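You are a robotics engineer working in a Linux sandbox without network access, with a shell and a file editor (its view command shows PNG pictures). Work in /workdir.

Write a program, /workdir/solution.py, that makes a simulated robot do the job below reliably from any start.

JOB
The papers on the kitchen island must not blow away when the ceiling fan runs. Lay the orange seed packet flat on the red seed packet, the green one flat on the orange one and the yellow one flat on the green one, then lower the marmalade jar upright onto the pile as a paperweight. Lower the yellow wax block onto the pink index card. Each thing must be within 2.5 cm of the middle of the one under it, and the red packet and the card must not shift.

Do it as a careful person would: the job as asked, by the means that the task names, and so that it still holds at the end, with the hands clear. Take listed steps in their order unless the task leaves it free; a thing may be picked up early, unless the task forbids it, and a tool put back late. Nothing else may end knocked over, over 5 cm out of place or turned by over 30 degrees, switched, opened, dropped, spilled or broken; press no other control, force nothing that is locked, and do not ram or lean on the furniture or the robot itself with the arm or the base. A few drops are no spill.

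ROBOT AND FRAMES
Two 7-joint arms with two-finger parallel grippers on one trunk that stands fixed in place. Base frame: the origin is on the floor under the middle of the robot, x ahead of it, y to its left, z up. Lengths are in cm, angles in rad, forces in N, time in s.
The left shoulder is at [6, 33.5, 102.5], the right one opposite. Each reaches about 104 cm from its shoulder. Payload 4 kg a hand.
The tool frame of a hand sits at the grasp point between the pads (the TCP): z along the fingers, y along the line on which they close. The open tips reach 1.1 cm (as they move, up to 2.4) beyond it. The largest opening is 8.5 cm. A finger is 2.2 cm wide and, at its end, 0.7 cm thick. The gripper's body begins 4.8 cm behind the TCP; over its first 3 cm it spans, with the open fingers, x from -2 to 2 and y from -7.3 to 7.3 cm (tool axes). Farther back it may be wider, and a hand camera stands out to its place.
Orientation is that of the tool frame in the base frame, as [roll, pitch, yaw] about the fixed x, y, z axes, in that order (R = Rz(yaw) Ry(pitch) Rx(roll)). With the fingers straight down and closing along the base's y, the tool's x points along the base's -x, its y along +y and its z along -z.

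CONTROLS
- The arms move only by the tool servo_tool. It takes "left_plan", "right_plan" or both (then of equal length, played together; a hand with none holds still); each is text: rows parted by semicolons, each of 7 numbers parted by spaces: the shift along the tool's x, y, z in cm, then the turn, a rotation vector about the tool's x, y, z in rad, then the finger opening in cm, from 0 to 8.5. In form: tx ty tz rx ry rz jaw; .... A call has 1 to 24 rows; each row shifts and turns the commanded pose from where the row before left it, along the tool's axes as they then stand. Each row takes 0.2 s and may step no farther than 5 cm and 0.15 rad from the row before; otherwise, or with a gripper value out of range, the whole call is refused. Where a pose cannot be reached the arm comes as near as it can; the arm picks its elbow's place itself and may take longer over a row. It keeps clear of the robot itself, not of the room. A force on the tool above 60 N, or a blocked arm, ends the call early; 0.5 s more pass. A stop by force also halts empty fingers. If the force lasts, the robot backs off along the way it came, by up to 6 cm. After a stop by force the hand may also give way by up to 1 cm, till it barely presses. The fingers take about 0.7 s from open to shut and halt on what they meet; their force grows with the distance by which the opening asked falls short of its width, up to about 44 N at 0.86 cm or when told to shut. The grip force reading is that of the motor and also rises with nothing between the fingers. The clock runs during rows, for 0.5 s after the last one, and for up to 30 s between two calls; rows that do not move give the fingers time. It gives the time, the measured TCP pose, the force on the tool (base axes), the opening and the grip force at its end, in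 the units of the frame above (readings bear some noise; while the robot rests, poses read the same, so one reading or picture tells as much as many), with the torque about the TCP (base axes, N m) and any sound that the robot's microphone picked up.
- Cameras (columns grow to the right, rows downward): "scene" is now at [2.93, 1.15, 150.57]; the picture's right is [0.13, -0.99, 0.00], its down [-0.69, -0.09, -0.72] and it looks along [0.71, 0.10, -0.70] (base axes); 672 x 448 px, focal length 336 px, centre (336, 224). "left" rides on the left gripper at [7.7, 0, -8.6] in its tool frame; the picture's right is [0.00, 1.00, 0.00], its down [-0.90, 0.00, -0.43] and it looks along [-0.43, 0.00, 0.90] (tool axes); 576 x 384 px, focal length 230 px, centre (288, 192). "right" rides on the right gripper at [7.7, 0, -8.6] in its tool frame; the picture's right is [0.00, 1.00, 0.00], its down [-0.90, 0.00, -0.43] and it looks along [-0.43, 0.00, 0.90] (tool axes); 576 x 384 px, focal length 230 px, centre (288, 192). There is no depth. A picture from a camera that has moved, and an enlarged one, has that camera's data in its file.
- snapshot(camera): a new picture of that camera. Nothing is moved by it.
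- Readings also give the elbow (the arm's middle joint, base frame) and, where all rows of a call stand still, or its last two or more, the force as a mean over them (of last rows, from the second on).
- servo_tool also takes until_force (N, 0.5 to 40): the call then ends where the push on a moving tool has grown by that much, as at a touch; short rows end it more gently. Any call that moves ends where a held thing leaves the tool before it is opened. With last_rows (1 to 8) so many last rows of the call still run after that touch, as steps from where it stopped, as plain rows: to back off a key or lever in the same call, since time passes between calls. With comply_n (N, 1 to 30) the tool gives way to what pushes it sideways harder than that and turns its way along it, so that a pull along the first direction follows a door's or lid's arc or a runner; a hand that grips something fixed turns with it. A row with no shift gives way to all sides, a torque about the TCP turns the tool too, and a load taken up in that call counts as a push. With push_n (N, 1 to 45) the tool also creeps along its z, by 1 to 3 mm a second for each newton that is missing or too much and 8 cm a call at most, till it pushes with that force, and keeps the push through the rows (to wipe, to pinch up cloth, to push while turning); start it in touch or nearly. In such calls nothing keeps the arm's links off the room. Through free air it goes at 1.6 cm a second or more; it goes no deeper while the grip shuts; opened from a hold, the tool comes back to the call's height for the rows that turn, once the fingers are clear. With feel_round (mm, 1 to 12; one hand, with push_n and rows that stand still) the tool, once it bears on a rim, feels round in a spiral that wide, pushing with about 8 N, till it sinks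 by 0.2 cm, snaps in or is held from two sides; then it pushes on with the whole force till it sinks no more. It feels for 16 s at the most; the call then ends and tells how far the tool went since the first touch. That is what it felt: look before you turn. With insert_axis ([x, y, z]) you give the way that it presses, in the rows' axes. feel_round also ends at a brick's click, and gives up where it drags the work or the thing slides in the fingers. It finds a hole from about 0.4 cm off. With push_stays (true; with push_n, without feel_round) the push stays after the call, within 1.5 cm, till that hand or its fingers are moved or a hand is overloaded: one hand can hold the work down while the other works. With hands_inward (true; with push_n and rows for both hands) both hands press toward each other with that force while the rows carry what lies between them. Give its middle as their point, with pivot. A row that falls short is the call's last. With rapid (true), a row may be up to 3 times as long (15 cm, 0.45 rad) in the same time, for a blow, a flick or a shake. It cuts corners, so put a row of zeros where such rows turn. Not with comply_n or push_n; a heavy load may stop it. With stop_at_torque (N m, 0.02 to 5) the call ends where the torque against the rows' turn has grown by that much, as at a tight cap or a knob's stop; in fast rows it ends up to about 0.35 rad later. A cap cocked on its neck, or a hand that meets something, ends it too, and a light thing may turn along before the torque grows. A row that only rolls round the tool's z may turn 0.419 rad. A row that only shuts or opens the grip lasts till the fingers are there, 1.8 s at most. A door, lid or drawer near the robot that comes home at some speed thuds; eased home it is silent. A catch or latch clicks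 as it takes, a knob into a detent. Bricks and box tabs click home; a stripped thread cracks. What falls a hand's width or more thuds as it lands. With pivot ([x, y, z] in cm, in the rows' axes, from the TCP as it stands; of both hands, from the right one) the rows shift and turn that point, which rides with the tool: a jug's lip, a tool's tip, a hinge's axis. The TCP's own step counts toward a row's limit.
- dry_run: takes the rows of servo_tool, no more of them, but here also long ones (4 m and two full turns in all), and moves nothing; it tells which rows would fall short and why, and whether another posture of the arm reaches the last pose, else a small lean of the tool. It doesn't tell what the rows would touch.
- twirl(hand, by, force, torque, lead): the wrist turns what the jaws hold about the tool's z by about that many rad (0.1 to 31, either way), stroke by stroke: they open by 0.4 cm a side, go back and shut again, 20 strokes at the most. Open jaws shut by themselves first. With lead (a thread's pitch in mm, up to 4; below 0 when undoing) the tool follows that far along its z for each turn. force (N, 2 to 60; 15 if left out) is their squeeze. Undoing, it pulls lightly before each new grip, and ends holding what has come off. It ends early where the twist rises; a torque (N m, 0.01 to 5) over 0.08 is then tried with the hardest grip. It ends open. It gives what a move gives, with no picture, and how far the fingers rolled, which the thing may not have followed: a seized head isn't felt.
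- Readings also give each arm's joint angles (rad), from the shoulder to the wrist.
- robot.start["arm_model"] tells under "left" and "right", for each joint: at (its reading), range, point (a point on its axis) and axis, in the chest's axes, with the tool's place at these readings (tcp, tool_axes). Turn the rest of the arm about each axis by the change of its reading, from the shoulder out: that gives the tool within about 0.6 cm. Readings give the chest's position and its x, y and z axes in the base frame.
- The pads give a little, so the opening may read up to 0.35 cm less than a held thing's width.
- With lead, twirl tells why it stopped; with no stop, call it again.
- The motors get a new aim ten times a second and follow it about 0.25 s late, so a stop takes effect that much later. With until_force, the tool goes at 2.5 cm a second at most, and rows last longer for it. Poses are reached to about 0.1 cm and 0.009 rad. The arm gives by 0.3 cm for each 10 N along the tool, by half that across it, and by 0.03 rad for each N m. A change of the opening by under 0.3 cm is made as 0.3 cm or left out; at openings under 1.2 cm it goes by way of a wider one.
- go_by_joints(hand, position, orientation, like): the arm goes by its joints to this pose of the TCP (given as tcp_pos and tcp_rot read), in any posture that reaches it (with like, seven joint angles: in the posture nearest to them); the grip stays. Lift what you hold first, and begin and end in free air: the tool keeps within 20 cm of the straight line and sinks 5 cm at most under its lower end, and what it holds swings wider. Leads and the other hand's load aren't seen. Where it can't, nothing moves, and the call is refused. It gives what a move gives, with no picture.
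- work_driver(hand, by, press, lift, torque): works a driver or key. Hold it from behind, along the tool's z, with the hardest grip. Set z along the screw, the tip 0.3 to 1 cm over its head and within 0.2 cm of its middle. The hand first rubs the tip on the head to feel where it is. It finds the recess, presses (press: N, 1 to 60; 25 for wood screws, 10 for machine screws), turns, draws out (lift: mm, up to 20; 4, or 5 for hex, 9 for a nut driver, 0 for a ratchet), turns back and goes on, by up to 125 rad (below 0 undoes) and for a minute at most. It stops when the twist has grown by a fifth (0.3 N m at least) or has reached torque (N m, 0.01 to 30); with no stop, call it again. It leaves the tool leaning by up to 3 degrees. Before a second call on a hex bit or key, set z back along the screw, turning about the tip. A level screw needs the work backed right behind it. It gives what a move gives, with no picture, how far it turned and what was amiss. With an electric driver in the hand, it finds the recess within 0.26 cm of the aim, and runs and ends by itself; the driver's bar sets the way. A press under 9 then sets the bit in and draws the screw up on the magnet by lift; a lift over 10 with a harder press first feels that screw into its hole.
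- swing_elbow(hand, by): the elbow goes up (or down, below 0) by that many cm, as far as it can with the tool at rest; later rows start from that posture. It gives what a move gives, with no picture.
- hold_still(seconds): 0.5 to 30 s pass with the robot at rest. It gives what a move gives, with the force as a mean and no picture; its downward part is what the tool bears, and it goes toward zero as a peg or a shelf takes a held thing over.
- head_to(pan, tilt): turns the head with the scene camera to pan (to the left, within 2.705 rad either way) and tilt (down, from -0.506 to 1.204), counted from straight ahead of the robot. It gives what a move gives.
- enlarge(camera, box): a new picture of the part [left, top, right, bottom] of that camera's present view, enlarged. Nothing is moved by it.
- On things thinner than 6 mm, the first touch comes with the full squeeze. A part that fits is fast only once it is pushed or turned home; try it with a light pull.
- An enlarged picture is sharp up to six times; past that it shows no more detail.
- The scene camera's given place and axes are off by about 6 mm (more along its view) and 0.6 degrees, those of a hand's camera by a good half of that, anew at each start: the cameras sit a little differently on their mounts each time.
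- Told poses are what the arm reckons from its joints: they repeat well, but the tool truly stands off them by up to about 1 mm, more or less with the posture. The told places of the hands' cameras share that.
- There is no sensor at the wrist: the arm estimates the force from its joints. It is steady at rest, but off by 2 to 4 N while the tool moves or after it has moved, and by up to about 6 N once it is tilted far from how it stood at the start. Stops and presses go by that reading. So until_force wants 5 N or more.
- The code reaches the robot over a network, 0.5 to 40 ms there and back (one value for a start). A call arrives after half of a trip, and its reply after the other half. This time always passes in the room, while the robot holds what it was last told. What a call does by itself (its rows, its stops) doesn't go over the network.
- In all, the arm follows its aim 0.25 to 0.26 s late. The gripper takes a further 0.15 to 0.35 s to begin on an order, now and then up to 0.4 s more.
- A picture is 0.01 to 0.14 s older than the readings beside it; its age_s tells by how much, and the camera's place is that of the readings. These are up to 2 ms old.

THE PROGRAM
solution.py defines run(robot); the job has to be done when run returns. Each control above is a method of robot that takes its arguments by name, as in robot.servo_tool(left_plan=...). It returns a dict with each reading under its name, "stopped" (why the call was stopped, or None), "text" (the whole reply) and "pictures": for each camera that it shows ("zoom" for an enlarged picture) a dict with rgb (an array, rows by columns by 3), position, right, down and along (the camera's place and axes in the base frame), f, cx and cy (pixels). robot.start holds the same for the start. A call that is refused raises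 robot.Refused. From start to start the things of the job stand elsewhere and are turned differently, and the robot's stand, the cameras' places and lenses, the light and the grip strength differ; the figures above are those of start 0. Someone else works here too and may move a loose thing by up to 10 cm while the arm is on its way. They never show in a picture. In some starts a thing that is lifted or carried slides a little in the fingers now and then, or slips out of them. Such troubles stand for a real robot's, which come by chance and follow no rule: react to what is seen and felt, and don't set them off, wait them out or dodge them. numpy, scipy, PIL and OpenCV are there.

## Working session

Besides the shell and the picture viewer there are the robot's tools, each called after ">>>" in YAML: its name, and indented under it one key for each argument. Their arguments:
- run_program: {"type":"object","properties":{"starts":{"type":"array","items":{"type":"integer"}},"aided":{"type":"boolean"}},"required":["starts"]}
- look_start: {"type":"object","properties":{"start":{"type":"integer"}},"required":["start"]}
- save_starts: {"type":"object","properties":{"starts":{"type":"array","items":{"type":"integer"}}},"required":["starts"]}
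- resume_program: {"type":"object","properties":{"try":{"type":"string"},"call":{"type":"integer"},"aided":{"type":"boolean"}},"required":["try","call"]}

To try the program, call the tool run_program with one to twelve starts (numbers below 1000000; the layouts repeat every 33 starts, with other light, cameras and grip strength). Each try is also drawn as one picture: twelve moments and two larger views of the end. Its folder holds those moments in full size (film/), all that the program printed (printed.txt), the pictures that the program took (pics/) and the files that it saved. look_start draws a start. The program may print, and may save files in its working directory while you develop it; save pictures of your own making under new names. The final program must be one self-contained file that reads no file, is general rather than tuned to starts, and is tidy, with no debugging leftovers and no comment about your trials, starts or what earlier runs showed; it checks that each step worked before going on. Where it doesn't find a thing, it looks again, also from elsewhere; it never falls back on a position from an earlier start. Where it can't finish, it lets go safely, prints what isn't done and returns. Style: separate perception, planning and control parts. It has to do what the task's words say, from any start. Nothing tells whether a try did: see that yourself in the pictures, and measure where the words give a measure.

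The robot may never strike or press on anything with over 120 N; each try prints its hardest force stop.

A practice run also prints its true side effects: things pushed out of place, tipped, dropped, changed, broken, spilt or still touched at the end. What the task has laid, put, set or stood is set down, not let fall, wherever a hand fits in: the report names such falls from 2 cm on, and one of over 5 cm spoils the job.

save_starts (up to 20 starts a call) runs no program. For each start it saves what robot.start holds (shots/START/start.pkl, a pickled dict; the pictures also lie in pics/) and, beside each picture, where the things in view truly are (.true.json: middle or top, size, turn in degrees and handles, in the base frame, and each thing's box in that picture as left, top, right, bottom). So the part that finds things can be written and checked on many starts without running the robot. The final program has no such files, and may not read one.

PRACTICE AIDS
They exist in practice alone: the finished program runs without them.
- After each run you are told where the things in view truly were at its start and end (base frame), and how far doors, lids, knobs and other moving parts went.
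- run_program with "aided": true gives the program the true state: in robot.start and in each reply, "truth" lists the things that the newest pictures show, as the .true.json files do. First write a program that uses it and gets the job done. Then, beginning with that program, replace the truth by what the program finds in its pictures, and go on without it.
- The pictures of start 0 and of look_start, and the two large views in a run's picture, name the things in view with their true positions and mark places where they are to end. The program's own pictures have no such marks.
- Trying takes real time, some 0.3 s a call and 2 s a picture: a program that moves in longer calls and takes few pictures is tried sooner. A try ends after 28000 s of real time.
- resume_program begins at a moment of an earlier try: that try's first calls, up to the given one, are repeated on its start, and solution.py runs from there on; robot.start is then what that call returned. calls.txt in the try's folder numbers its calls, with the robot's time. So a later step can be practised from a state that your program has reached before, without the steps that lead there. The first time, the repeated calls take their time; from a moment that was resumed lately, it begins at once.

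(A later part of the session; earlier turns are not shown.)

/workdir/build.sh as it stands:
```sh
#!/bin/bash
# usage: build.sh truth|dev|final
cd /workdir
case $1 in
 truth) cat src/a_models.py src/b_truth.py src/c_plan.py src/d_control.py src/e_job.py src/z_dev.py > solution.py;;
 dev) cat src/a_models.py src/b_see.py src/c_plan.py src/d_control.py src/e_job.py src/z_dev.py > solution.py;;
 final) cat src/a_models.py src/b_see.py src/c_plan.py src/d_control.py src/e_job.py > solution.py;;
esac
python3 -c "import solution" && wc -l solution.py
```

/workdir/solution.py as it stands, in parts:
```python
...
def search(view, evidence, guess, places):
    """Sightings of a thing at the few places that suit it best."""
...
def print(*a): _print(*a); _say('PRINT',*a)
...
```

>>> run_program:
  starts: [300,301,302,303,304,305,306,307,308,309,310,311]

```text
start 300: the program ran to its end; ended at 241 s after 161 calls; force stops 0; side effects: none; picture: runs/031_start300/film.png
truly, at the start (base frame, cm): carrot seed packet middle [60.8, 19.8, 88.2], turned -90.0 degrees; tomato seed packet middle [79.3, 24.9, 88.2], turned -20.0 degrees; bean seed packet middle [74.7, 40.3, 88.2], turned -90.0 degrees; corn seed packet middle [68.5, -24.7, 88.2], turned -90.0 degrees; marmalade jar middle [75.1, 6.2, 92.7], turned 111.0 degrees; beeswax block middle [83.2, -20.8, 89.3], turned -101.0 degrees; batch card middle [54.7, -13.5, 88.1], turned 26.0 degrees
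truly, at the end (base frame, cm): carrot seed packet middle [79.3, 24.8, 88.6], turned -60.0 degrees; tomato seed packet middle [79.4, 24.9, 88.2], turned -20.0 degrees; bean seed packet middle [78.9, 24.6, 89.0], turned -61.0 degrees; corn seed packet middle [78.7, 24.5, 89.4], turned -61.0 degrees; marmalade jar middle [78.6, 24.4, 94.3], turned 111.0 degrees; beeswax block middle [54.7, -13.6, 89.5], turned -114.0 degrees; batch card middle [54.7, -13.5, 88.1], turned 26.0 degrees

start 301: the program ran to its end; ended at 283 s after 204 calls; force stops 0; side effects: none; picture: runs/031_start301/film.png
truly, at the start (base frame, cm): carrot seed packet middle [57.4, 25.2, 88.2], turned -90.0 degrees; tomato seed packet middle [50.4, 2.7, 88.2], turned -174.0 degrees; bean seed packet middle [84.4, 29.8, 88.2], turned -90.0 degrees; corn seed packet middle [61.1, -1.8, 88.2], turned -90.0 degrees; marmalade jar middle [74.6, -2.0, 92.7], turned -104.0 degrees; beeswax block middle [83.1, -28.9, 89.3], turned -70.0 degrees; batch card middle [50.6, -16.1, 88.1], turned 31.0 degrees
truly, at the end (base frame, cm): carrot seed packet middle [50.7, 2.5, 88.6], turned -173.0 degrees; tomato seed packet middle [50.4, 2.7, 88.2], turned -174.0 degrees; bean seed packet middle [50.8, 2.7, 89.0], turned -173.0 degrees; corn seed packet middle [50.8, 3.0, 89.4], turned -174.0 degrees; marmalade jar middle [50.7, 3.0, 94.3], turned -101.0 degrees; beeswax block middle [50.5, -16.2, 89.5], turned 31.0 degrees; batch card middle [50.6, -16.1, 88.1], turned 31.0 degrees
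Setback: the orange packet slipped out of the fingers
Setback: the wax block slipped out of the fingers
Setback: the wax block slipped out of the fingers

start 302: the program ran to its end; ended at 233 s after 163 calls; force stops 0; side effects: none; picture: runs/031_start302/film.png
truly, at the start (base frame, cm): carrot seed packet middle [63.3, 44.3, 88.2], turned -90.0 degrees; tomato seed packet middle [62.6, 29.4, 88.2], turned 108.0 degrees; bean seed packet middle [86.7, 36.4, 88.2], turned -90.0 degrees; corn seed packet middle [78.6, 20.2, 88.2], turned -90.0 degrees; marmalade jar middle [75.9, 8.0, 92.7], turned -163.0 degrees; beeswax block middle [73.9, -12.5, 89.3], turned 163.0 degrees; batch card middle [58.8, 4.3, 88.1], turned -12.0 degrees
truly, at the end (base frame, cm): carrot seed packet middle [62.6, 29.4, 88.6], turned -72.0 degrees; tomato seed packet middle [62.7, 29.4, 88.2], turned 108.0 degrees; bean seed packet middle [62.6, 29.3, 89.0], turned -72.0 degrees; corn seed packet middle [62.3, 29.2, 89.4], turned -72.0 degrees; marmalade jar middle [62.1, 29.1, 94.3], turned -163.0 degrees; beeswax block middle [58.8, 4.3, 89.5], turned 169.0 degrees; batch card middle [58.8, 4.3, 88.1], turned -12.0 degrees

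start 303: the program ran to its end; ended at 231 s after 155 calls; force stops 0; side effects: none; picture: runs/031_start303/film.png
truly, at the start (base frame, cm): carrot seed packet middle [45.3, 21.8, 88.2], turned -90.0 degrees; tomato seed packet middle [57.3, 17.2, 88.2], turned 72.0 degrees; bean seed packet middle [64.8, 36.5, 88.2], turned -90.0 degrees; corn seed packet middle [79.3, -0.9, 88.2], turned -90.0 degrees; marmalade jar middle [71.6, 9.0, 92.7], turned -172.0 degrees; beeswax block middle [68.8, -2.1, 89.3], turned 53.0 degrees; batch card middle [58.7, -1.5, 88.1], turned -79.0 degrees
truly, at the end (base frame, cm): carrot seed packet middle [57.3, 17.3, 88.6], turned -109.0 degrees; tomato seed packet middle [57.4, 17.2, 88.2], turned 72.0 degrees; bean seed packet middle [57.1, 17.5, 89.0], turned -108.0 degrees; corn seed packet middle [56.6, 17.5, 89.4], turned -108.0 degrees; marmalade jar middle [57.0, 17.3, 94.3], turned -172.0 degrees; beeswax block middle [58.7, -1.6, 89.5], turned 101.0 degrees; batch card middle [58.7, -1.5, 88.1], turned -79.0 degrees

start 304: the program ran to its end; ended at 321 s after 208 calls; force stops 0; side effects: none; picture: runs/031_start304/film.png
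truly, at the start (base frame, cm): carrot seed packet middle [55.2, 13.5, 88.2], turned -90.0 degrees; tomato seed packet middle [56.4, 4.2, 88.2], turned -79.0 degrees; bean seed packet middle [71.9, 28.1, 88.2], turned -90.0 degrees; corn seed packet middle [72.8, -13.6, 88.2], turned -90.0 degrees; marmalade jar middle [82.3, 19.4, 92.7], turned -175.0 degrees; beeswax block middle [75.3, -40.5, 89.3], turned -73.0 degrees; batch card middle [61.1, -19.1, 88.1], turned 68.0 degrees
truly, at the end (base frame, cm): carrot seed packet middle [55.5, 3.6, 88.6], turned -76.0 degrees; tomato seed packet middle [56.5, 4.2, 88.2], turned -79.0 degrees; bean seed packet middle [55.5, 3.9, 89.0], turned -76.0 degrees; corn seed packet middle [55.3, 3.8, 89.4], turned -76.0 degrees; marmalade jar middle [55.1, 4.1, 94.3], turned -176.0 degrees; beeswax block middle [61.1, -19.1, 89.5], turned 68.0 degrees; batch card middle [61.1, -19.1, 88.1], turned 68.0 degrees
Setback: the green packet slipped out of the fingers
Setback: the marmalade jar slid down in the fingers

start 305: the program ran to its end; ended at 244 s after 168 calls; force stops 0; side effects: none; picture: runs/031_start305/film.png
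truly, at the start (base frame, cm): carrot seed packet middle [64.9, 17.3, 88.2], turned -90.0 degrees; tomato seed packet middle [76.6, 14.2, 88.2], turned -101.0 degrees; bean seed packet middle [77.9, 35.6, 88.2], turned -90.0 degrees; corn seed packet middle [76.3, -6.9, 88.2], turned -90.0 degrees; marmalade jar middle [88.9, 11.7, 92.7], turned -37.0 degrees; beeswax block middle [75.5, -32.2, 89.3], turned -140.0 degrees; batch card middle [59.9, -29.9, 88.1], turned -110.0 degrees
truly, at the end (base frame, cm): carrot seed packet middle [76.6, 14.2, 88.6], turned -101.0 degrees; tomato seed packet middle [76.7, 14.2, 88.2], turned -101.0 degrees; bean seed packet middle [76.5, 14.3, 89.0], turned -101.0 degrees; corn seed packet middle [76.3, 14.4, 89.4], turned -101.0 degrees; marmalade jar middle [76.2, 14.3, 94.3], turned -21.0 degrees; beeswax block middle [59.9, -29.9, 89.5], turned -110.0 degrees; batch card middle [59.9, -29.9, 88.1], turned -110.0 degrees

start 306: the program ran to its end; ended at 290 s after 194 calls; force stops 0; side effects: none; picture: runs/031_start306/film.png
truly, at the start (base frame, cm): carrot seed packet middle [62.1, 50.0, 88.2], turned -90.0 degrees; tomato seed packet middle [52.8, 32.9, 88.2], turned -109.0 degrees; bean seed packet middle [77.5, 35.7, 88.2], turned -90.0 degrees; corn seed packet middle [78.0, 6.0, 88.2], turned -90.0 degrees; marmalade jar middle [75.0, 24.9, 92.7], turned 99.0 degrees; beeswax block middle [72.3, -13.2, 89.3], turned 164.0 degrees; batch card middle [48.7, 0.9, 88.1], turned 74.0 degrees
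truly, at the end (base frame, cm): carrot seed packet middle [52.9, 32.9, 88.6], turned -110.0 degrees; tomato seed packet middle [52.9, 32.9, 88.2], turned -109.0 degrees; bean seed packet middle [53.0, 32.9, 89.0], turned -109.0 degrees; corn seed packet middle [52.9, 32.8, 89.4], turned -109.0 degrees; marmalade jar middle [53.0, 32.8, 94.3], turned 108.0 degrees; beeswax block middle [48.7, 0.9, 89.5], turned -106.0 degrees; batch card middle [48.7, 0.9, 88.1], turned 74.0 degrees
Setback: the orange packet slipped out of the fingers
Setback: the yellow packet slipped out of the fingers

start 307: the program ran to its end; ended at 252 s after 165 calls; force stops 0; side effects: none; picture: runs/031_start307/film.png
truly, at the start (base frame, cm): carrot seed packet middle [64.4, 27.6, 88.2], turned -90.0 degrees; tomato seed packet middle [65.3, 12.1, 88.2], turned -119.0 degrees; bean seed packet middle [80.6, 28.9, 88.2], turned -90.0 degrees; corn seed packet middle [70.8, -19.4, 88.2], turned -90.0 degrees; marmalade jar middle [81.3, 10.6, 92.7], turned -105.0 degrees; beeswax block middle [83.7, -26.9, 89.3], turned 40.0 degrees; batch card middle [59.9, -5.6, 88.1], turned -19.0 degrees
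truly, at the end (base frame, cm): carrot seed packet middle [65.4, 12.2, 88.6], turned -118.0 degrees; tomato seed packet middle [65.4, 12.1, 88.2], turned -119.0 degrees; bean seed packet middle [65.2, 12.3, 89.0], turned -119.0 degrees; corn seed packet middle [65.1, 12.3, 89.4], turned -90.0 degrees; marmalade jar middle [65.0, 12.3, 94.3], turned -105.0 degrees; beeswax block middle [59.8, -5.6, 89.5], turned -19.0 degrees; batch card middle [59.9, -5.6, 88.1], turned -19.0 degrees

start 308: the program ran to its end; ended at 280 s after 185 calls; force stops 0; side effects: none; picture: runs/031_start308/film.png
truly, at the start (base frame, cm): carrot seed packet middle [69.9, 30.5, 88.2], turned -90.0 degrees; tomato seed packet middle [77.5, 7.3, 88.2], turned -2.0 degrees; bean seed packet middle [89.4, 40.5, 88.2], turned -90.0 degrees; corn seed packet middle [91.6, -28.5, 88.2], turned -90.0 degrees; marmalade jar middle [90.0, 25.9, 92.7], turned -101.0 degrees; beeswax block middle [64.5, -23.6, 89.3], turned -6.0 degrees; batch card middle [89.5, -0.5, 88.1], turned 83.0 degrees
truly, at the end (base frame, cm): carrot seed packet middle [77.5, 7.5, 88.6], turned -120.0 degrees; tomato seed packet middle [77.6, 7.3, 88.2], turned -2.0 degrees; bean seed packet middle [77.2, 7.6, 89.0], turned -119.0 degrees; corn seed packet middle [77.1, 7.6, 89.4], turned -90.0 degrees; marmalade jar middle [77.1, 7.7, 94.3], turned -101.0 degrees; beeswax block middle [89.7, -0.4, 89.5], turned 45.0 degrees; batch card middle [89.5, -0.5, 88.1], turned 83.0 degrees
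Setback: the green packet slipped out of the fingers

start 309: the program ran to its end; ended at 224 s after 153 calls; force stops 0; side effects: none; picture: runs/031_start309/film.png
truly, at the start (base frame, cm): carrot seed packet middle [44.8, 11.5, 88.2], turned -90.0 degrees; tomato seed packet middle [50.3, -12.0, 88.2], turned -152.0 degrees; bean seed packet middle [78.8, 7.7, 88.2], turned -90.0 degrees; corn seed packet middle [66.8, -23.7, 88.2], turned -90.0 degrees; marmalade jar middle [63.8, -13.4, 92.7], turned -174.0 degrees; beeswax block middle [64.2, -45.3, 89.3], turned -114.0 degrees; batch card middle [47.9, -40.5, 88.1], turned 77.0 degrees
truly, at the end (base frame, cm): carrot seed packet middle [50.5, -12.0, 88.6], turned -152.0 degrees; tomato seed packet middle [50.4, -12.1, 88.2], turned -152.0 degrees; bean seed packet middle [50.4, -11.8, 89.0], turned -152.0 degrees; corn seed packet middle [50.6, -12.5, 89.4], turned 27.0 degrees; marmalade jar middle [50.8, -12.6, 94.3], turned -174.0 degrees; beeswax block middle [47.9, -40.6, 89.5], turned -102.0 degrees; batch card middle [47.9, -40.5, 88.1], turned 77.0 degrees

start 310: the program ran to its end; ended at 253 s after 172 calls; force stops 0; side effects: none; picture: runs/031_start310/film.png
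truly, at the start (base frame, cm): carrot seed packet middle [64.1, 16.6, 88.2], turned -90.0 degrees; tomato seed packet middle [50.6, -17.5, 88.2], turned 33.0 degrees; bean seed packet middle [79.6, 12.7, 88.2], turned -90.0 degrees; corn seed packet middle [84.2, -21.2, 88.2], turned -90.0 degrees; marmalade jar middle [86.9, -9.5, 92.7], turned -169.0 degrees; beeswax block middle [75.9, -34.2, 89.3], turned -166.0 degrees; batch card middle [50.6, -29.7, 88.1], turned -170.0 degrees
truly, at the end (base frame, cm): carrot seed packet middle [50.7, -17.4, 88.6], turned -147.0 degrees; tomato seed packet middle [50.7, -17.6, 88.2], turned 33.0 degrees; bean seed packet middle [50.5, -17.2, 89.0], turned -147.0 degrees; corn seed packet middle [50.5, -16.9, 89.4], turned -147.0 degrees; marmalade jar middle [50.4, -17.2, 94.3], turned -139.0 degrees; beeswax block middle [50.6, -29.7, 89.5], turned -135.0 degrees; batch card middle [50.6, -29.7, 88.1], turned -170.0 degrees

start 311: the program ran to its end; ended at 240 s after 159 calls; force stops 0; side effects: none; picture: runs/031_start311/film.png
truly, at the start (base frame, cm): carrot seed packet middle [28.3, 36.6, 88.2], turned -90.0 degrees; tomato seed packet middle [31.7, 12.0, 88.2], turned 107.0 degrees; bean seed packet middle [54.0, 35.0, 88.2], turned -90.0 degrees; corn seed packet middle [48.6, -7.7, 88.2], turned -90.0 degrees; marmalade jar middle [49.4, 9.3, 92.7], turned 108.0 degrees; beeswax block middle [43.0, -27.4, 89.3], turned -97.0 degrees; batch card middle [31.2, -18.4, 88.1], turned -79.0 degrees
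truly, at the end (base frame, cm): carrot seed packet middle [31.6, 12.0, 88.6], turned -73.0 degrees; tomato seed packet middle [31.8, 11.9, 88.2], turned 107.0 degrees; bean seed packet middle [31.5, 12.1, 89.0], turned -73.0 degrees; corn seed packet middle [31.3, 12.0, 89.4], turned -73.0 degrees; marmalade jar middle [31.3, 11.8, 94.3], turned 109.0 degrees; beeswax block middle [31.2, -18.6, 89.5], turned -79.0 degrees; batch card middle [31.2, -18.4, 88.1], turned -79.0 degrees
```

```bash
cd /workdir && rm -rf src_v5 && cp -r src src_v5 && ./build.sh final && awk 'length>100{print FILENAME": "FNR}' solution.py; python3 - <<'E'
import ast,re,collections
src=open('solution.py').read(); t=ast.parse(src)
defs=set()
for n in ast.walk(t):
    if isinstance(n,(ast.FunctionDef,ast.ClassDef)): defs.add(n.name)
    if isinstance(n,(ast.Import,ast.ImportFrom)): defs|={a.asname or a.name for a in n.names}
    if isinstance(n,ast.Name) and isinstance(n.ctx,ast.Store): defs.add(n.id)
    if isinstance(n,ast.Attribute) and isinstance(n.ctx,ast.Store): defs.add(n.attr)
uses=collections.Counter()
for n in ast.walk(t):
    if isinstance(n,ast.Name) and isinstance(n.ctx,ast.Load): uses[n.id]+=1
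    if isinstance(n,ast.Attribute) and isinstance(n.ctx,ast.Load): uses[n.attr]+=1
print('unused:',sorted(d for d in defs if not uses[d]))
for f in ast.walk(t):
    if isinstance(f,ast.FunctionDef):
        loads={n.id for n in ast.walk(f) if isinstance(n,ast.Name) and isinstance(n.ctx,ast.Load)}
        st={n.id for n in ast.walk(f) if isinstance(n,ast.Name) and isinstance(n.ctx,ast.Store)}|{a.arg for a in f.args.args}
        u=st-loads-{'_','self','cls'}
        if u: print(f.name,u)
print([l for l in src.splitlines() if re.search(r'open\(|pickle|truth|print\(|import os|trial|start \d',l)])
E
grep -n "#" solution.py | grep -v "====" | cut -c1-170 | sed 's/.*#/#/' 
```

```text
1703 solution.py
unused: ['_', 'run']
['    def footprint(self, inset=0.0):', '                    and other.gap(thing.footprint(0.6)).min() < 0), default=self.top)', '                if not other.lost and thing.flat and thing.gap(other.footprint(0.6)).min() < 0]', '        rim = thing.footprint()', '    rays = at_height(thing.footprint(), thing.top) - eye', '    rim = thing.footprint()', '        rim = self.load.thing_at(self.carrier.pose).footprint()', '                print(f"Setback: {setback}")', '        print(f"Giving up: {impasse}")', '            print(f"Not done: the {name} is not on the {base}")']
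# Models
# nominal: the height in use is felt with the fingers
# its place in the tool frame
# A hand's pose is an array of x, y, z, heading and tilt. The heading is the compass direction of
# the camera's side; the tilt leans the fingers that way. The jaws always close level.
# direction of the long side
# of the underside
# how far off the place may be; infinite once the thing was missed there
# of the island's top, counter-clockwise
# by name; what was laid down last comes last
# from the TCP down to the thing's underside
# palm
# wrist
# connector
# camera
# wrist housing
# Perception
# pictures are balanced so that the island has this colour
# Middle hue and its spread in degrees, least saturation and least chroma, after balancing.
# the red channel of the light paints, which overexposure cuts off first
# its corner in a hand's picture, tool frame
# error per cm of distance, with and without calibration
# what both hands reach well; the island's colour is read there
# Where the red channel is cut off, the true hue lies between the read one and a redder one.
# fills the printed lines
# share of the outline that is in plain view
# share of that which the picture bears out
# edges that all run one way do not fix a place
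# what has moved may now lie at another height, and hide other things
# Planning
# of the TCP over the island: the hand clears the jar on the pile
# of a load over flat things
# least room between a hand at work and other things
# least room between a hand on its way and tall things
# of the fingertips before they meet an edge that they are to push
# a load is carried no higher than this unless there is no other way
# openings asked in a grip
# preferred direction of the long side
# on which the fingertips are to work
# a skew grip turns the block into the jaws
# on top of another thing it can also be pinched where that bears it
# the closing fingers must not catch what is under it
# the ends may be tighter
# a load travels over the island and, where it can, over nothing else
# the load should not come to lie over a neighbour
# the tips would ride up on it
# getting it down onto the island is progress by itself
# Control
# The job
# of the 2.5 allowed; the rest is for the error of measuring
# at which a step that was already passed is done again
# doubt under which a thing's place is known well enough to work near it
# the same for the jar on the pile, where only part of its lid may stand out
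# cost of a transfer above which it pays to make room first
# the name of each thing that is in place, and of what it lies on
# grips in a row that did not get hold of anything
# bases that were searched for because they did not show past a load
# ---- Getting about
# ---- Looking
# it is hidden under what lies on it
# once more if it shows, but badly: it may have moved off the aim
# ---- Taking
# up again, to shut just over what bears the thing
# ---- Carrying and setting down
# find its underside by touch
# the fingers hide too much of the jar's lid
# lest the tips drag what is below
# ---- The steps
# was it moved alone, or with what lay under it?
# a last look at the pile
```

```bash
cd /workdir && cat tmp/rep.sh; tmp/rep.sh 031 | head -60; ls runs/031_start304
```

```text
#!/bin/bash
cd /workdir; grep -H "FAULT\|MOVED\|LOST\|DETOUR\|SLID\|PRINT\|CLOSE\|VANTAGE None\|Traceback\|can_follow False" runs/$1_*/trace.txt | sed "s/runs.$1_start//; s/.trace.txt//" | grep -v "survey\|MOVED 99" | sed 's/ [a-z][a-z][a-z]\*\?([0-9.]*)\( \|$\)\([a-z]\|$\)/ \2/g; s/ [a-z][a-z][a-z]\*\?([0-9.]*)\( \|$\)\([a-z]\|$\)/ \2/g;s/ [a-z][a-z][a-z]\*\?([0-9.]*)\( \|$\)\([a-z]\|$\)/ \2/g' | cut -c1-170
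grep -H "survey" runs/$1_*/trace.txt | cut -d: -f1 | uniq -c | awk '$1>1'
301:  65.3 PRINT Setback: the orange packet slipped out of the fingers
301:  68.7 look #12 l ora*(0.2) MOVED 2.1 [54.05 12.49] z0.6
301: 233.2 PRINT Setback: the wax block slipped out of the fingers
301: 236.7 look #40 r wax*(0.2) MOVED 5.3 [ 72.62 -29.55] z0.2
301: 246.8 PRINT Setback: the wax block slipped out of the fingers
302: 101.5 CLOSE 1.2 yellow packet (78.55 20.24 3.65 h0 t15)
302: 103.9 CLOSE 1.1 yellow packet (78.70 20.18 3.65 h0 t15)
302: 105.2 CLOSE 1.1 yellow packet (78.70 20.18 3.65 h0 t15)
302: 109.8 CLOSE 1.1 yellow packet (78.68 20.15 1.36 h0 t15)
302: 111.4 CLOSE 1.1 yellow packet (78.66 20.14 1.36 h0 t15)
302: 113.3 CLOSE 1.1 yellow packet (78.66 20.14 1.36 h0 t15)
302: 114.2 CLOSE 1.0 yellow packet (76.43 20.07 5.16 h2 t15)
303:  69.0 look #14 l gre*(0.2) MOVED 8.1 [60.13 29.64] z0.0 
303: 121.1 CLOSE 0.4 yellow packet (84.18 -0.87 1.54 h0 t35)
303: 122.0 CLOSE 0.5 yellow packet (84.18 -0.87 3.74 h0 t35)
304:  27.6 look #5 l red*(1.0) MOVED 2.7 [57.8   6.52] z0.0 
304:  36.2 look #6 r red*(0.2) MOVED 2.7 [56.44  4.15] z0.0 
304: 104.6 PRINT Setback: the green packet slipped out of the fingers
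304: 108.1 look #18 l gre*(0.2) MOVED 2.6 [54.11  9.15] z0.8
304: 108.1 DETOUR None
304: 127.5 slide SLID green packet
304: 131.4 look #21 l ora*(0.2) MOVED 1.2 [55.31  3.7 ] z0.4 
304: 145.3 VANTAGE None
304: 218.1 PRINT Setback: the marmalade jar slid down in the fingers
305:  85.4 look #17 l yel*(0.3) MOVED 1.0 [76.32 -6.26] z-0.0 
306:  61.2 look #10 l ora*(0.1) MOVED 5.3 [66.56 47.08] z-0.1 
306:  74.8 PRINT Setback: the orange packet slipped out of the fingers
306:  77.9 look #13 l ora*(0.2) MOVED 3.7 [55.74 47.  ] z-0.1
306: 111.4 CLOSE 1.1 green packet (82.19 35.66 0.71 h-0 t15)
306: 115.7 CLOSE 1.0 green packet (82.13 35.58 0.71 h-0 t15)
306: 117.2 CLOSE 1.2 green packet (82.12 35.58 1.40 h-0 t15)
306: 119.1 CLOSE 1.2 green packet (82.12 35.58 1.40 h-0 t15)
306: 159.8 PRINT Setback: the yellow packet slipped out of the fingers
306: 163.2 look #29 l yel*(0.2) MOVED 6.5 [55.21 20.18] z-0.1
308: 112.6 PRINT Setback: the green packet slipped out of the fingers
308: 115.6 look #22 l gre*(0.2) MOVED 3.6 [73.01 20.  ] z0.0
311: 153.8 look #29 l mar*(0.1) MOVED 9.3 [43.88  1.81] z0.1 
      2 runs/031_start305/trace.txt
      2 runs/031_start308/trace.txt
calls.txt
film
film.png
log.pkl
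pics
printed.txt
solution.py
trace.txt
```

>>> run_program:
  starts: [312,313,314,315,316,317,318,319,320,321,322,323]

```text
start 312: the program ran to its end; ended at 235 s after 157 calls; force stops 0; side effects: none; picture: runs/032_start312/film.png
truly, at the start (base frame, cm): carrot seed packet middle [55.4, 23.3, 88.2], turned -90.0 degrees; tomato seed packet middle [57.4, 6.6, 88.2], turned 48.0 degrees; bean seed packet middle [70.7, 15.9, 88.2], turned -90.0 degrees; corn seed packet middle [78.4, -27.8, 88.2], turned -90.0 degrees; marmalade jar middle [67.4, -5.9, 92.7], turned 92.0 degrees; beeswax block middle [54.2, -18.0, 89.3], turned -109.0 degrees; batch card middle [51.9, -31.1, 88.1], turned 144.0 degrees
truly, at the end (base frame, cm): carrot seed packet middle [57.5, 6.7, 88.6], turned -132.0 degrees; tomato seed packet middle [57.5, 6.6, 88.2], turned 48.0 degrees; bean seed packet middle [57.4, 6.9, 89.0], turned -132.0 degrees; corn seed packet middle [57.3, 7.0, 89.4], turned -132.0 degrees; marmalade jar middle [57.4, 7.0, 94.3], turned 92.0 degrees; beeswax block middle [51.9, -31.1, 89.5], turned 144.0 degrees; batch card middle [51.9, -31.1, 88.1], turned 144.0 degrees

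start 313: the program ran to its end; ended at 257 s after 170 calls; force stops 0; side effects: none; picture: runs/032_start313/film.png
truly, at the start (base frame, cm): carrot seed packet middle [78.2, 37.1, 88.2], turned -90.0 degrees; tomato seed packet middle [54.5, 33.4, 88.2], turned -155.0 degrees; bean seed packet middle [67.9, 56.3, 88.2], turned -90.0 degrees; corn seed packet middle [84.2, -7.8, 88.2], turned -90.0 degrees; marmalade jar middle [82.7, 27.0, 92.7], turned 29.0 degrees; beeswax block middle [52.4, -10.7, 89.3], turned 159.0 degrees; batch card middle [53.7, 18.2, 88.1], turned 172.0 degrees
truly, at the end (base frame, cm): carrot seed packet middle [54.7, 33.5, 88.6], turned -155.0 degrees; tomato seed packet middle [54.6, 33.4, 88.2], turned -155.0 degrees; bean seed packet middle [54.6, 33.6, 89.0], turned -155.0 degrees; corn seed packet middle [54.8, 33.6, 89.4], turned -30.0 degrees; marmalade jar middle [54.9, 33.5, 94.3], turned 30.0 degrees; beeswax block middle [53.8, 18.2, 89.5], turned 171.0 degrees; batch card middle [53.7, 18.2, 88.1], turned 172.0 degrees

start 314: the program ran to its end; ended at 221 s after 150 calls; force stops 0; side effects: none; picture: runs/032_start314/film.png
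truly, at the start (base frame, cm): carrot seed packet middle [73.2, 22.8, 88.2], turned -90.0 degrees; tomato seed packet middle [65.8, 9.0, 88.2], turned -55.0 degrees; bean seed packet middle [74.7, 34.8, 88.2], turned -90.0 degrees; corn seed packet middle [81.3, -3.9, 88.2], turned -90.0 degrees; marmalade jar middle [87.3, -15.2, 92.7], turned -142.0 degrees; beeswax block middle [62.7, -11.6, 89.3], turned 84.0 degrees; batch card middle [71.6, -16.7, 88.1], turned -84.0 degrees
truly, at the end (base frame, cm): carrot seed packet middle [65.7, 8.9, 88.6], turned -55.0 degrees; tomato seed packet middle [65.9, 9.0, 88.2], turned -55.0 degrees; bean seed packet middle [65.5, 8.9, 89.0], turned -55.0 degrees; corn seed packet middle [65.3, 8.9, 89.4], turned -54.0 degrees; marmalade jar middle [65.4, 8.6, 94.3], turned -142.0 degrees; beeswax block middle [71.6, -16.7, 89.5], turned 96.0 degrees; batch card middle [71.6, -16.7, 88.1], turned -84.0 degrees
Setback: the yellow packet slipped out of the fingers

start 315: the program ran to its end; ended at 250 s after 170 calls; force stops 0; side effects: none; picture: runs/032_start315/film.png
truly, at the start (base frame, cm): carrot seed packet middle [55.7, 43.8, 88.2], turned -90.0 degrees; tomato seed packet middle [58.0, 22.5, 88.2], turned -142.0 degrees; bean seed packet middle [71.7, 32.2, 88.2], turned -90.0 degrees; corn seed packet middle [76.9, -0.6, 88.2], turned -90.0 degrees; marmalade jar middle [81.4, 17.6, 92.7], turned 67.0 degrees; beeswax block middle [81.1, -16.1, 89.3], turned 62.0 degrees; batch card middle [64.6, 7.0, 88.1], turned 94.0 degrees
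truly, at the end (base frame, cm): carrot seed packet middle [58.2, 22.4, 88.6], turned -142.0 degrees; tomato seed packet middle [58.1, 22.4, 88.2], turned -142.0 degrees; bean seed packet middle [58.1, 22.5, 89.0], turned -142.0 degrees; corn seed packet middle [58.1, 22.6, 89.4], turned -143.0 degrees; marmalade jar middle [57.9, 22.6, 94.3], turned 67.0 degrees; beeswax block middle [64.6, 6.9, 89.5], turned 94.0 degrees; batch card middle [64.6, 7.0, 88.1], turned 94.0 degrees

start 316: the program ran to its end; ended at 279 s after 192 calls; force stops 0; side effects: none; picture: runs/032_start316/film.png
truly, at the start (base frame, cm): carrot seed packet middle [54.3, 21.4, 88.2], turned -90.0 degrees; tomato seed packet middle [42.2, 8.7, 88.2], turned -73.0 degrees; bean seed packet middle [65.8, 12.1, 88.2], turned -90.0 degrees; corn seed packet middle [48.4, -17.4, 88.2], turned -90.0 degrees; marmalade jar middle [66.7, 2.4, 92.7], turned -106.0 degrees; beeswax block middle [31.8, -37.0, 89.3], turned -179.0 degrees; batch card middle [33.3, -16.0, 88.1], turned -113.0 degrees
truly, at the end (base frame, cm): carrot seed packet middle [42.2, 8.6, 88.6], turned -73.0 degrees; tomato seed packet middle [42.2, 8.7, 88.2], turned -73.0 degrees; bean seed packet middle [42.1, 8.6, 89.0], turned -74.0 degrees; corn seed packet middle [41.9, 8.4, 89.4], turned -74.0 degrees; marmalade jar middle [42.2, 8.4, 94.3], turned -105.0 degrees; beeswax block middle [33.3, -16.1, 89.5], turned -113.0 degrees; batch card middle [33.3, -16.0, 88.1], turned -113.0 degrees
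Setback: the green packet slipped out of the fingers
Setback: the marmalade jar slid down in the fingers

start 317: the program ran to its end; ended at 256 s after 168 calls; force stops 0; side effects: none; picture: runs/032_start317/film.png
truly, at the start (base frame, cm): carrot seed packet middle [80.9, 35.0, 88.2], turned -90.0 degrees; tomato seed packet middle [69.0, 1.4, 88.2], turned 56.0 degrees; bean seed packet middle [67.7, 18.2, 88.2], turned -90.0 degrees; corn seed packet middle [78.1, -25.8, 88.2], turned -90.0 degrees; marmalade jar middle [85.4, 22.2, 92.7], turned -100.0 degrees; beeswax block middle [89.1, -21.8, 89.3], turned -117.0 degrees; batch card middle [69.2, -13.2, 88.1], turned -148.0 degrees
truly, at the end (base frame, cm): carrot seed packet middle [69.1, 1.7, 88.6], turned -124.0 degrees; tomato seed packet middle [69.1, 1.4, 88.2], turned 56.0 degrees; bean seed packet middle [69.0, 1.8, 89.0], turned -125.0 degrees; corn seed packet middle [68.7, 1.7, 89.4], turned -90.0 degrees; marmalade jar middle [68.7, 1.7, 94.3], turned -100.0 degrees; beeswax block middle [69.2, -13.1, 89.5], turned -133.0 degrees; batch card middle [69.2, -13.2, 88.1], turned -148.0 degrees

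start 318: the program ran to its end; ended at 234 s after 163 calls; force stops 0; side effects: none; picture: runs/032_start318/film.png
truly, at the start (base frame, cm): carrot seed packet middle [54.4, 8.8, 88.2], turned -90.0 degrees; tomato seed packet middle [56.4, -1.3, 88.2], turned 98.0 degrees; bean seed packet middle [76.0, 17.2, 88.2], turned -90.0 degrees; corn seed packet middle [66.7, -31.5, 88.2], turned -90.0 degrees; marmalade jar middle [78.0, -23.4, 92.7], turned -150.0 degrees; beeswax block middle [47.0, -39.1, 89.3], turned 48.0 degrees; batch card middle [45.8, -22.5, 88.1], turned -143.0 degrees
truly, at the end (base frame, cm): carrot seed packet middle [56.5, -1.4, 88.6], turned -82.0 degrees; tomato seed packet middle [56.5, -1.3, 88.2], turned 98.0 degrees; bean seed packet middle [56.3, -1.2, 89.0], turned -83.0 degrees; corn seed packet middle [56.1, -1.3, 89.4], turned -83.0 degrees; marmalade jar middle [56.3, -1.3, 94.3], turned -150.0 degrees; beeswax block middle [45.9, -22.5, 89.5], turned 37.0 degrees; batch card middle [45.8, -22.5, 88.1], turned -143.0 degrees

start 319: the program ran to its end; ended at 296 s after 202 calls; force stops 0; side effects: none; picture: runs/032_start319/film.png
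truly, at the start (base frame, cm): carrot seed packet middle [62.6, 27.1, 88.2], turned -90.0 degrees; tomato seed packet middle [58.6, 12.1, 88.2], turned -64.0 degrees; bean seed packet middle [91.0, 29.2, 88.2], turned -90.0 degrees; corn seed packet middle [83.5, -24.3, 88.2], turned -90.0 degrees; marmalade jar middle [88.4, 2.3, 92.7], turned 34.0 degrees; beeswax block middle [69.5, -30.1, 89.3], turned 60.0 degrees; batch card middle [60.5, -12.3, 88.1], turned -105.0 degrees
truly, at the end (base frame, cm): carrot seed packet middle [58.9, 12.4, 88.6], turned -62.0 degrees; tomato seed packet middle [58.6, 12.1, 88.2], turned -64.0 degrees; bean seed packet middle [58.9, 12.3, 89.0], turned -62.0 degrees; corn seed packet middle [58.8, 12.2, 89.4], turned -62.0 degrees; marmalade jar middle [58.8, 11.9, 94.3], turned 34.0 degrees; beeswax block middle [60.5, -12.4, 89.5], turned 75.0 degrees; batch card middle [60.5, -12.3, 88.1], turned -105.0 degrees
Setback: the orange packet slipped out of the fingers
Setback: the orange packet slipped out of the fingers

start 320: the program ran to its end; ended at 247 s after 164 calls; force stops 0; side effects: none; picture: runs/032_start320/film.png
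truly, at the start (base frame, cm): carrot seed packet middle [48.4, 25.8, 88.2], turned -90.0 degrees; tomato seed packet middle [52.6, 4.6, 88.2], turned 141.0 degrees; bean seed packet middle [60.8, 16.0, 88.2], turned -90.0 degrees; corn seed packet middle [71.9, -30.3, 88.2], turned -90.0 degrees; marmalade jar middle [78.5, -14.4, 92.7], turned -175.0 degrees; beeswax block middle [65.1, -15.5, 89.3], turned 108.0 degrees; batch card middle [48.8, -24.7, 88.1], turned -46.0 degrees
truly, at the end (base frame, cm): carrot seed packet middle [52.5, 4.5, 88.6], turned -38.0 degrees; tomato seed packet middle [52.7, 4.6, 88.2], turned 141.0 degrees; bean seed packet middle [52.4, 4.5, 89.0], turned -39.0 degrees; corn seed packet middle [52.4, 4.3, 89.4], turned -38.0 degrees; marmalade jar middle [52.3, 4.4, 94.3], turned -175.0 degrees; beeswax block middle [48.6, -24.7, 89.5], turned 134.0 degrees; batch card middle [48.8, -24.7, 88.1], turned -46.0 degrees

start 321: the program ran to its end; ended at 216 s after 150 calls; force stops 0; side effects: none; picture: runs/032_start321/film.png
truly, at the start (base frame, cm): carrot seed packet middle [57.3, 36.1, 88.2], turned -90.0 degrees; tomato seed packet middle [53.4, 26.9, 88.2], turned -100.0 degrees; bean seed packet middle [80.1, 35.7, 88.2], turned -90.0 degrees; corn seed packet middle [77.3, 5.0, 88.2], turned -90.0 degrees; marmalade jar middle [71.9, 20.9, 92.7], turned -50.0 degrees; beeswax block middle [73.9, -9.0, 89.3], turned 47.0 degrees; batch card middle [58.5, 0.9, 88.1], turned -82.0 degrees
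truly, at the end (base frame, cm): carrot seed packet middle [53.6, 26.9, 88.6], turned -100.0 degrees; tomato seed packet middle [53.5, 26.9, 88.2], turned -100.0 degrees; bean seed packet middle [53.5, 27.0, 89.0], turned -100.0 degrees; corn seed packet middle [53.2, 27.1, 89.4], turned -100.0 degrees; marmalade jar middle [53.4, 27.1, 94.3], turned -50.0 degrees; beeswax block middle [58.5, 0.7, 89.5], turned 98.0 degrees; batch card middle [58.5, 0.9, 88.1], turned -82.0 degrees

start 322: the program ran to its end; ended at 247 s after 162 calls; force stops 0; side effects: none; picture: runs/032_start322/film.png
truly, at the start (base frame, cm): carrot seed packet middle [43.3, 29.9, 88.2], turned -90.0 degrees; tomato seed packet middle [35.6, 8.5, 88.2], turned 91.0 degrees; bean seed packet middle [54.8, 12.0, 88.2], turned -90.0 degrees; corn seed packet middle [37.5, -3.8, 88.2], turned -90.0 degrees; marmalade jar middle [41.9, 19.2, 92.7], turned 77.0 degrees; beeswax block middle [49.5, -31.3, 89.3], turned -57.0 degrees; batch card middle [30.8, -26.9, 88.1], turned 87.0 degrees
truly, at the end (base frame, cm): carrot seed packet middle [35.7, 8.4, 88.6], turned -75.0 degrees; tomato seed packet middle [35.6, 8.4, 88.2], turned 91.0 degrees; bean seed packet middle [35.7, 8.3, 89.0], turned -74.0 degrees; corn seed packet middle [35.5, 8.3, 89.4], turned -74.0 degrees; marmalade jar middle [35.6, 8.2, 94.3], turned 77.0 degrees; beeswax block middle [30.9, -26.9, 89.5], turned -93.0 degrees; batch card middle [30.8, -26.9, 88.1], turned 87.0 degrees

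start 323: the program ran to its end; ended at 238 s after 161 calls; force stops 0; side effects: none; picture: runs/032_start323/film.png
truly, at the start (base frame, cm): carrot seed packet middle [65.7, 28.7, 88.2], turned -90.0 degrees; tomato seed packet middle [57.5, 6.9, 88.2], turned -7.0 degrees; bean seed packet middle [78.3, 21.8, 88.2], turned -90.0 degrees; corn seed packet middle [77.3, -28.0, 88.2], turned -90.0 degrees; marmalade jar middle [69.0, 4.9, 92.7], turned -74.0 degrees; beeswax block middle [48.4, -26.0, 89.3], turned 69.0 degrees; batch card middle [63.4, -17.7, 88.1], turned -157.0 degrees
truly, at the end (base frame, cm): carrot seed packet middle [57.5, 7.0, 88.6], turned -150.0 degrees; tomato seed packet middle [57.5, 6.9, 88.2], turned -7.0 degrees; bean seed packet middle [57.4, 7.2, 89.0], turned -150.0 degrees; corn seed packet middle [57.3, 7.3, 89.4], turned -120.0 degrees; marmalade jar middle [57.2, 7.3, 94.3], turned -74.0 degrees; beeswax block middle [63.3, -17.7, 89.5], turned 23.0 degrees; batch card middle [63.4, -17.7, 88.1], turned -157.0 degrees
```

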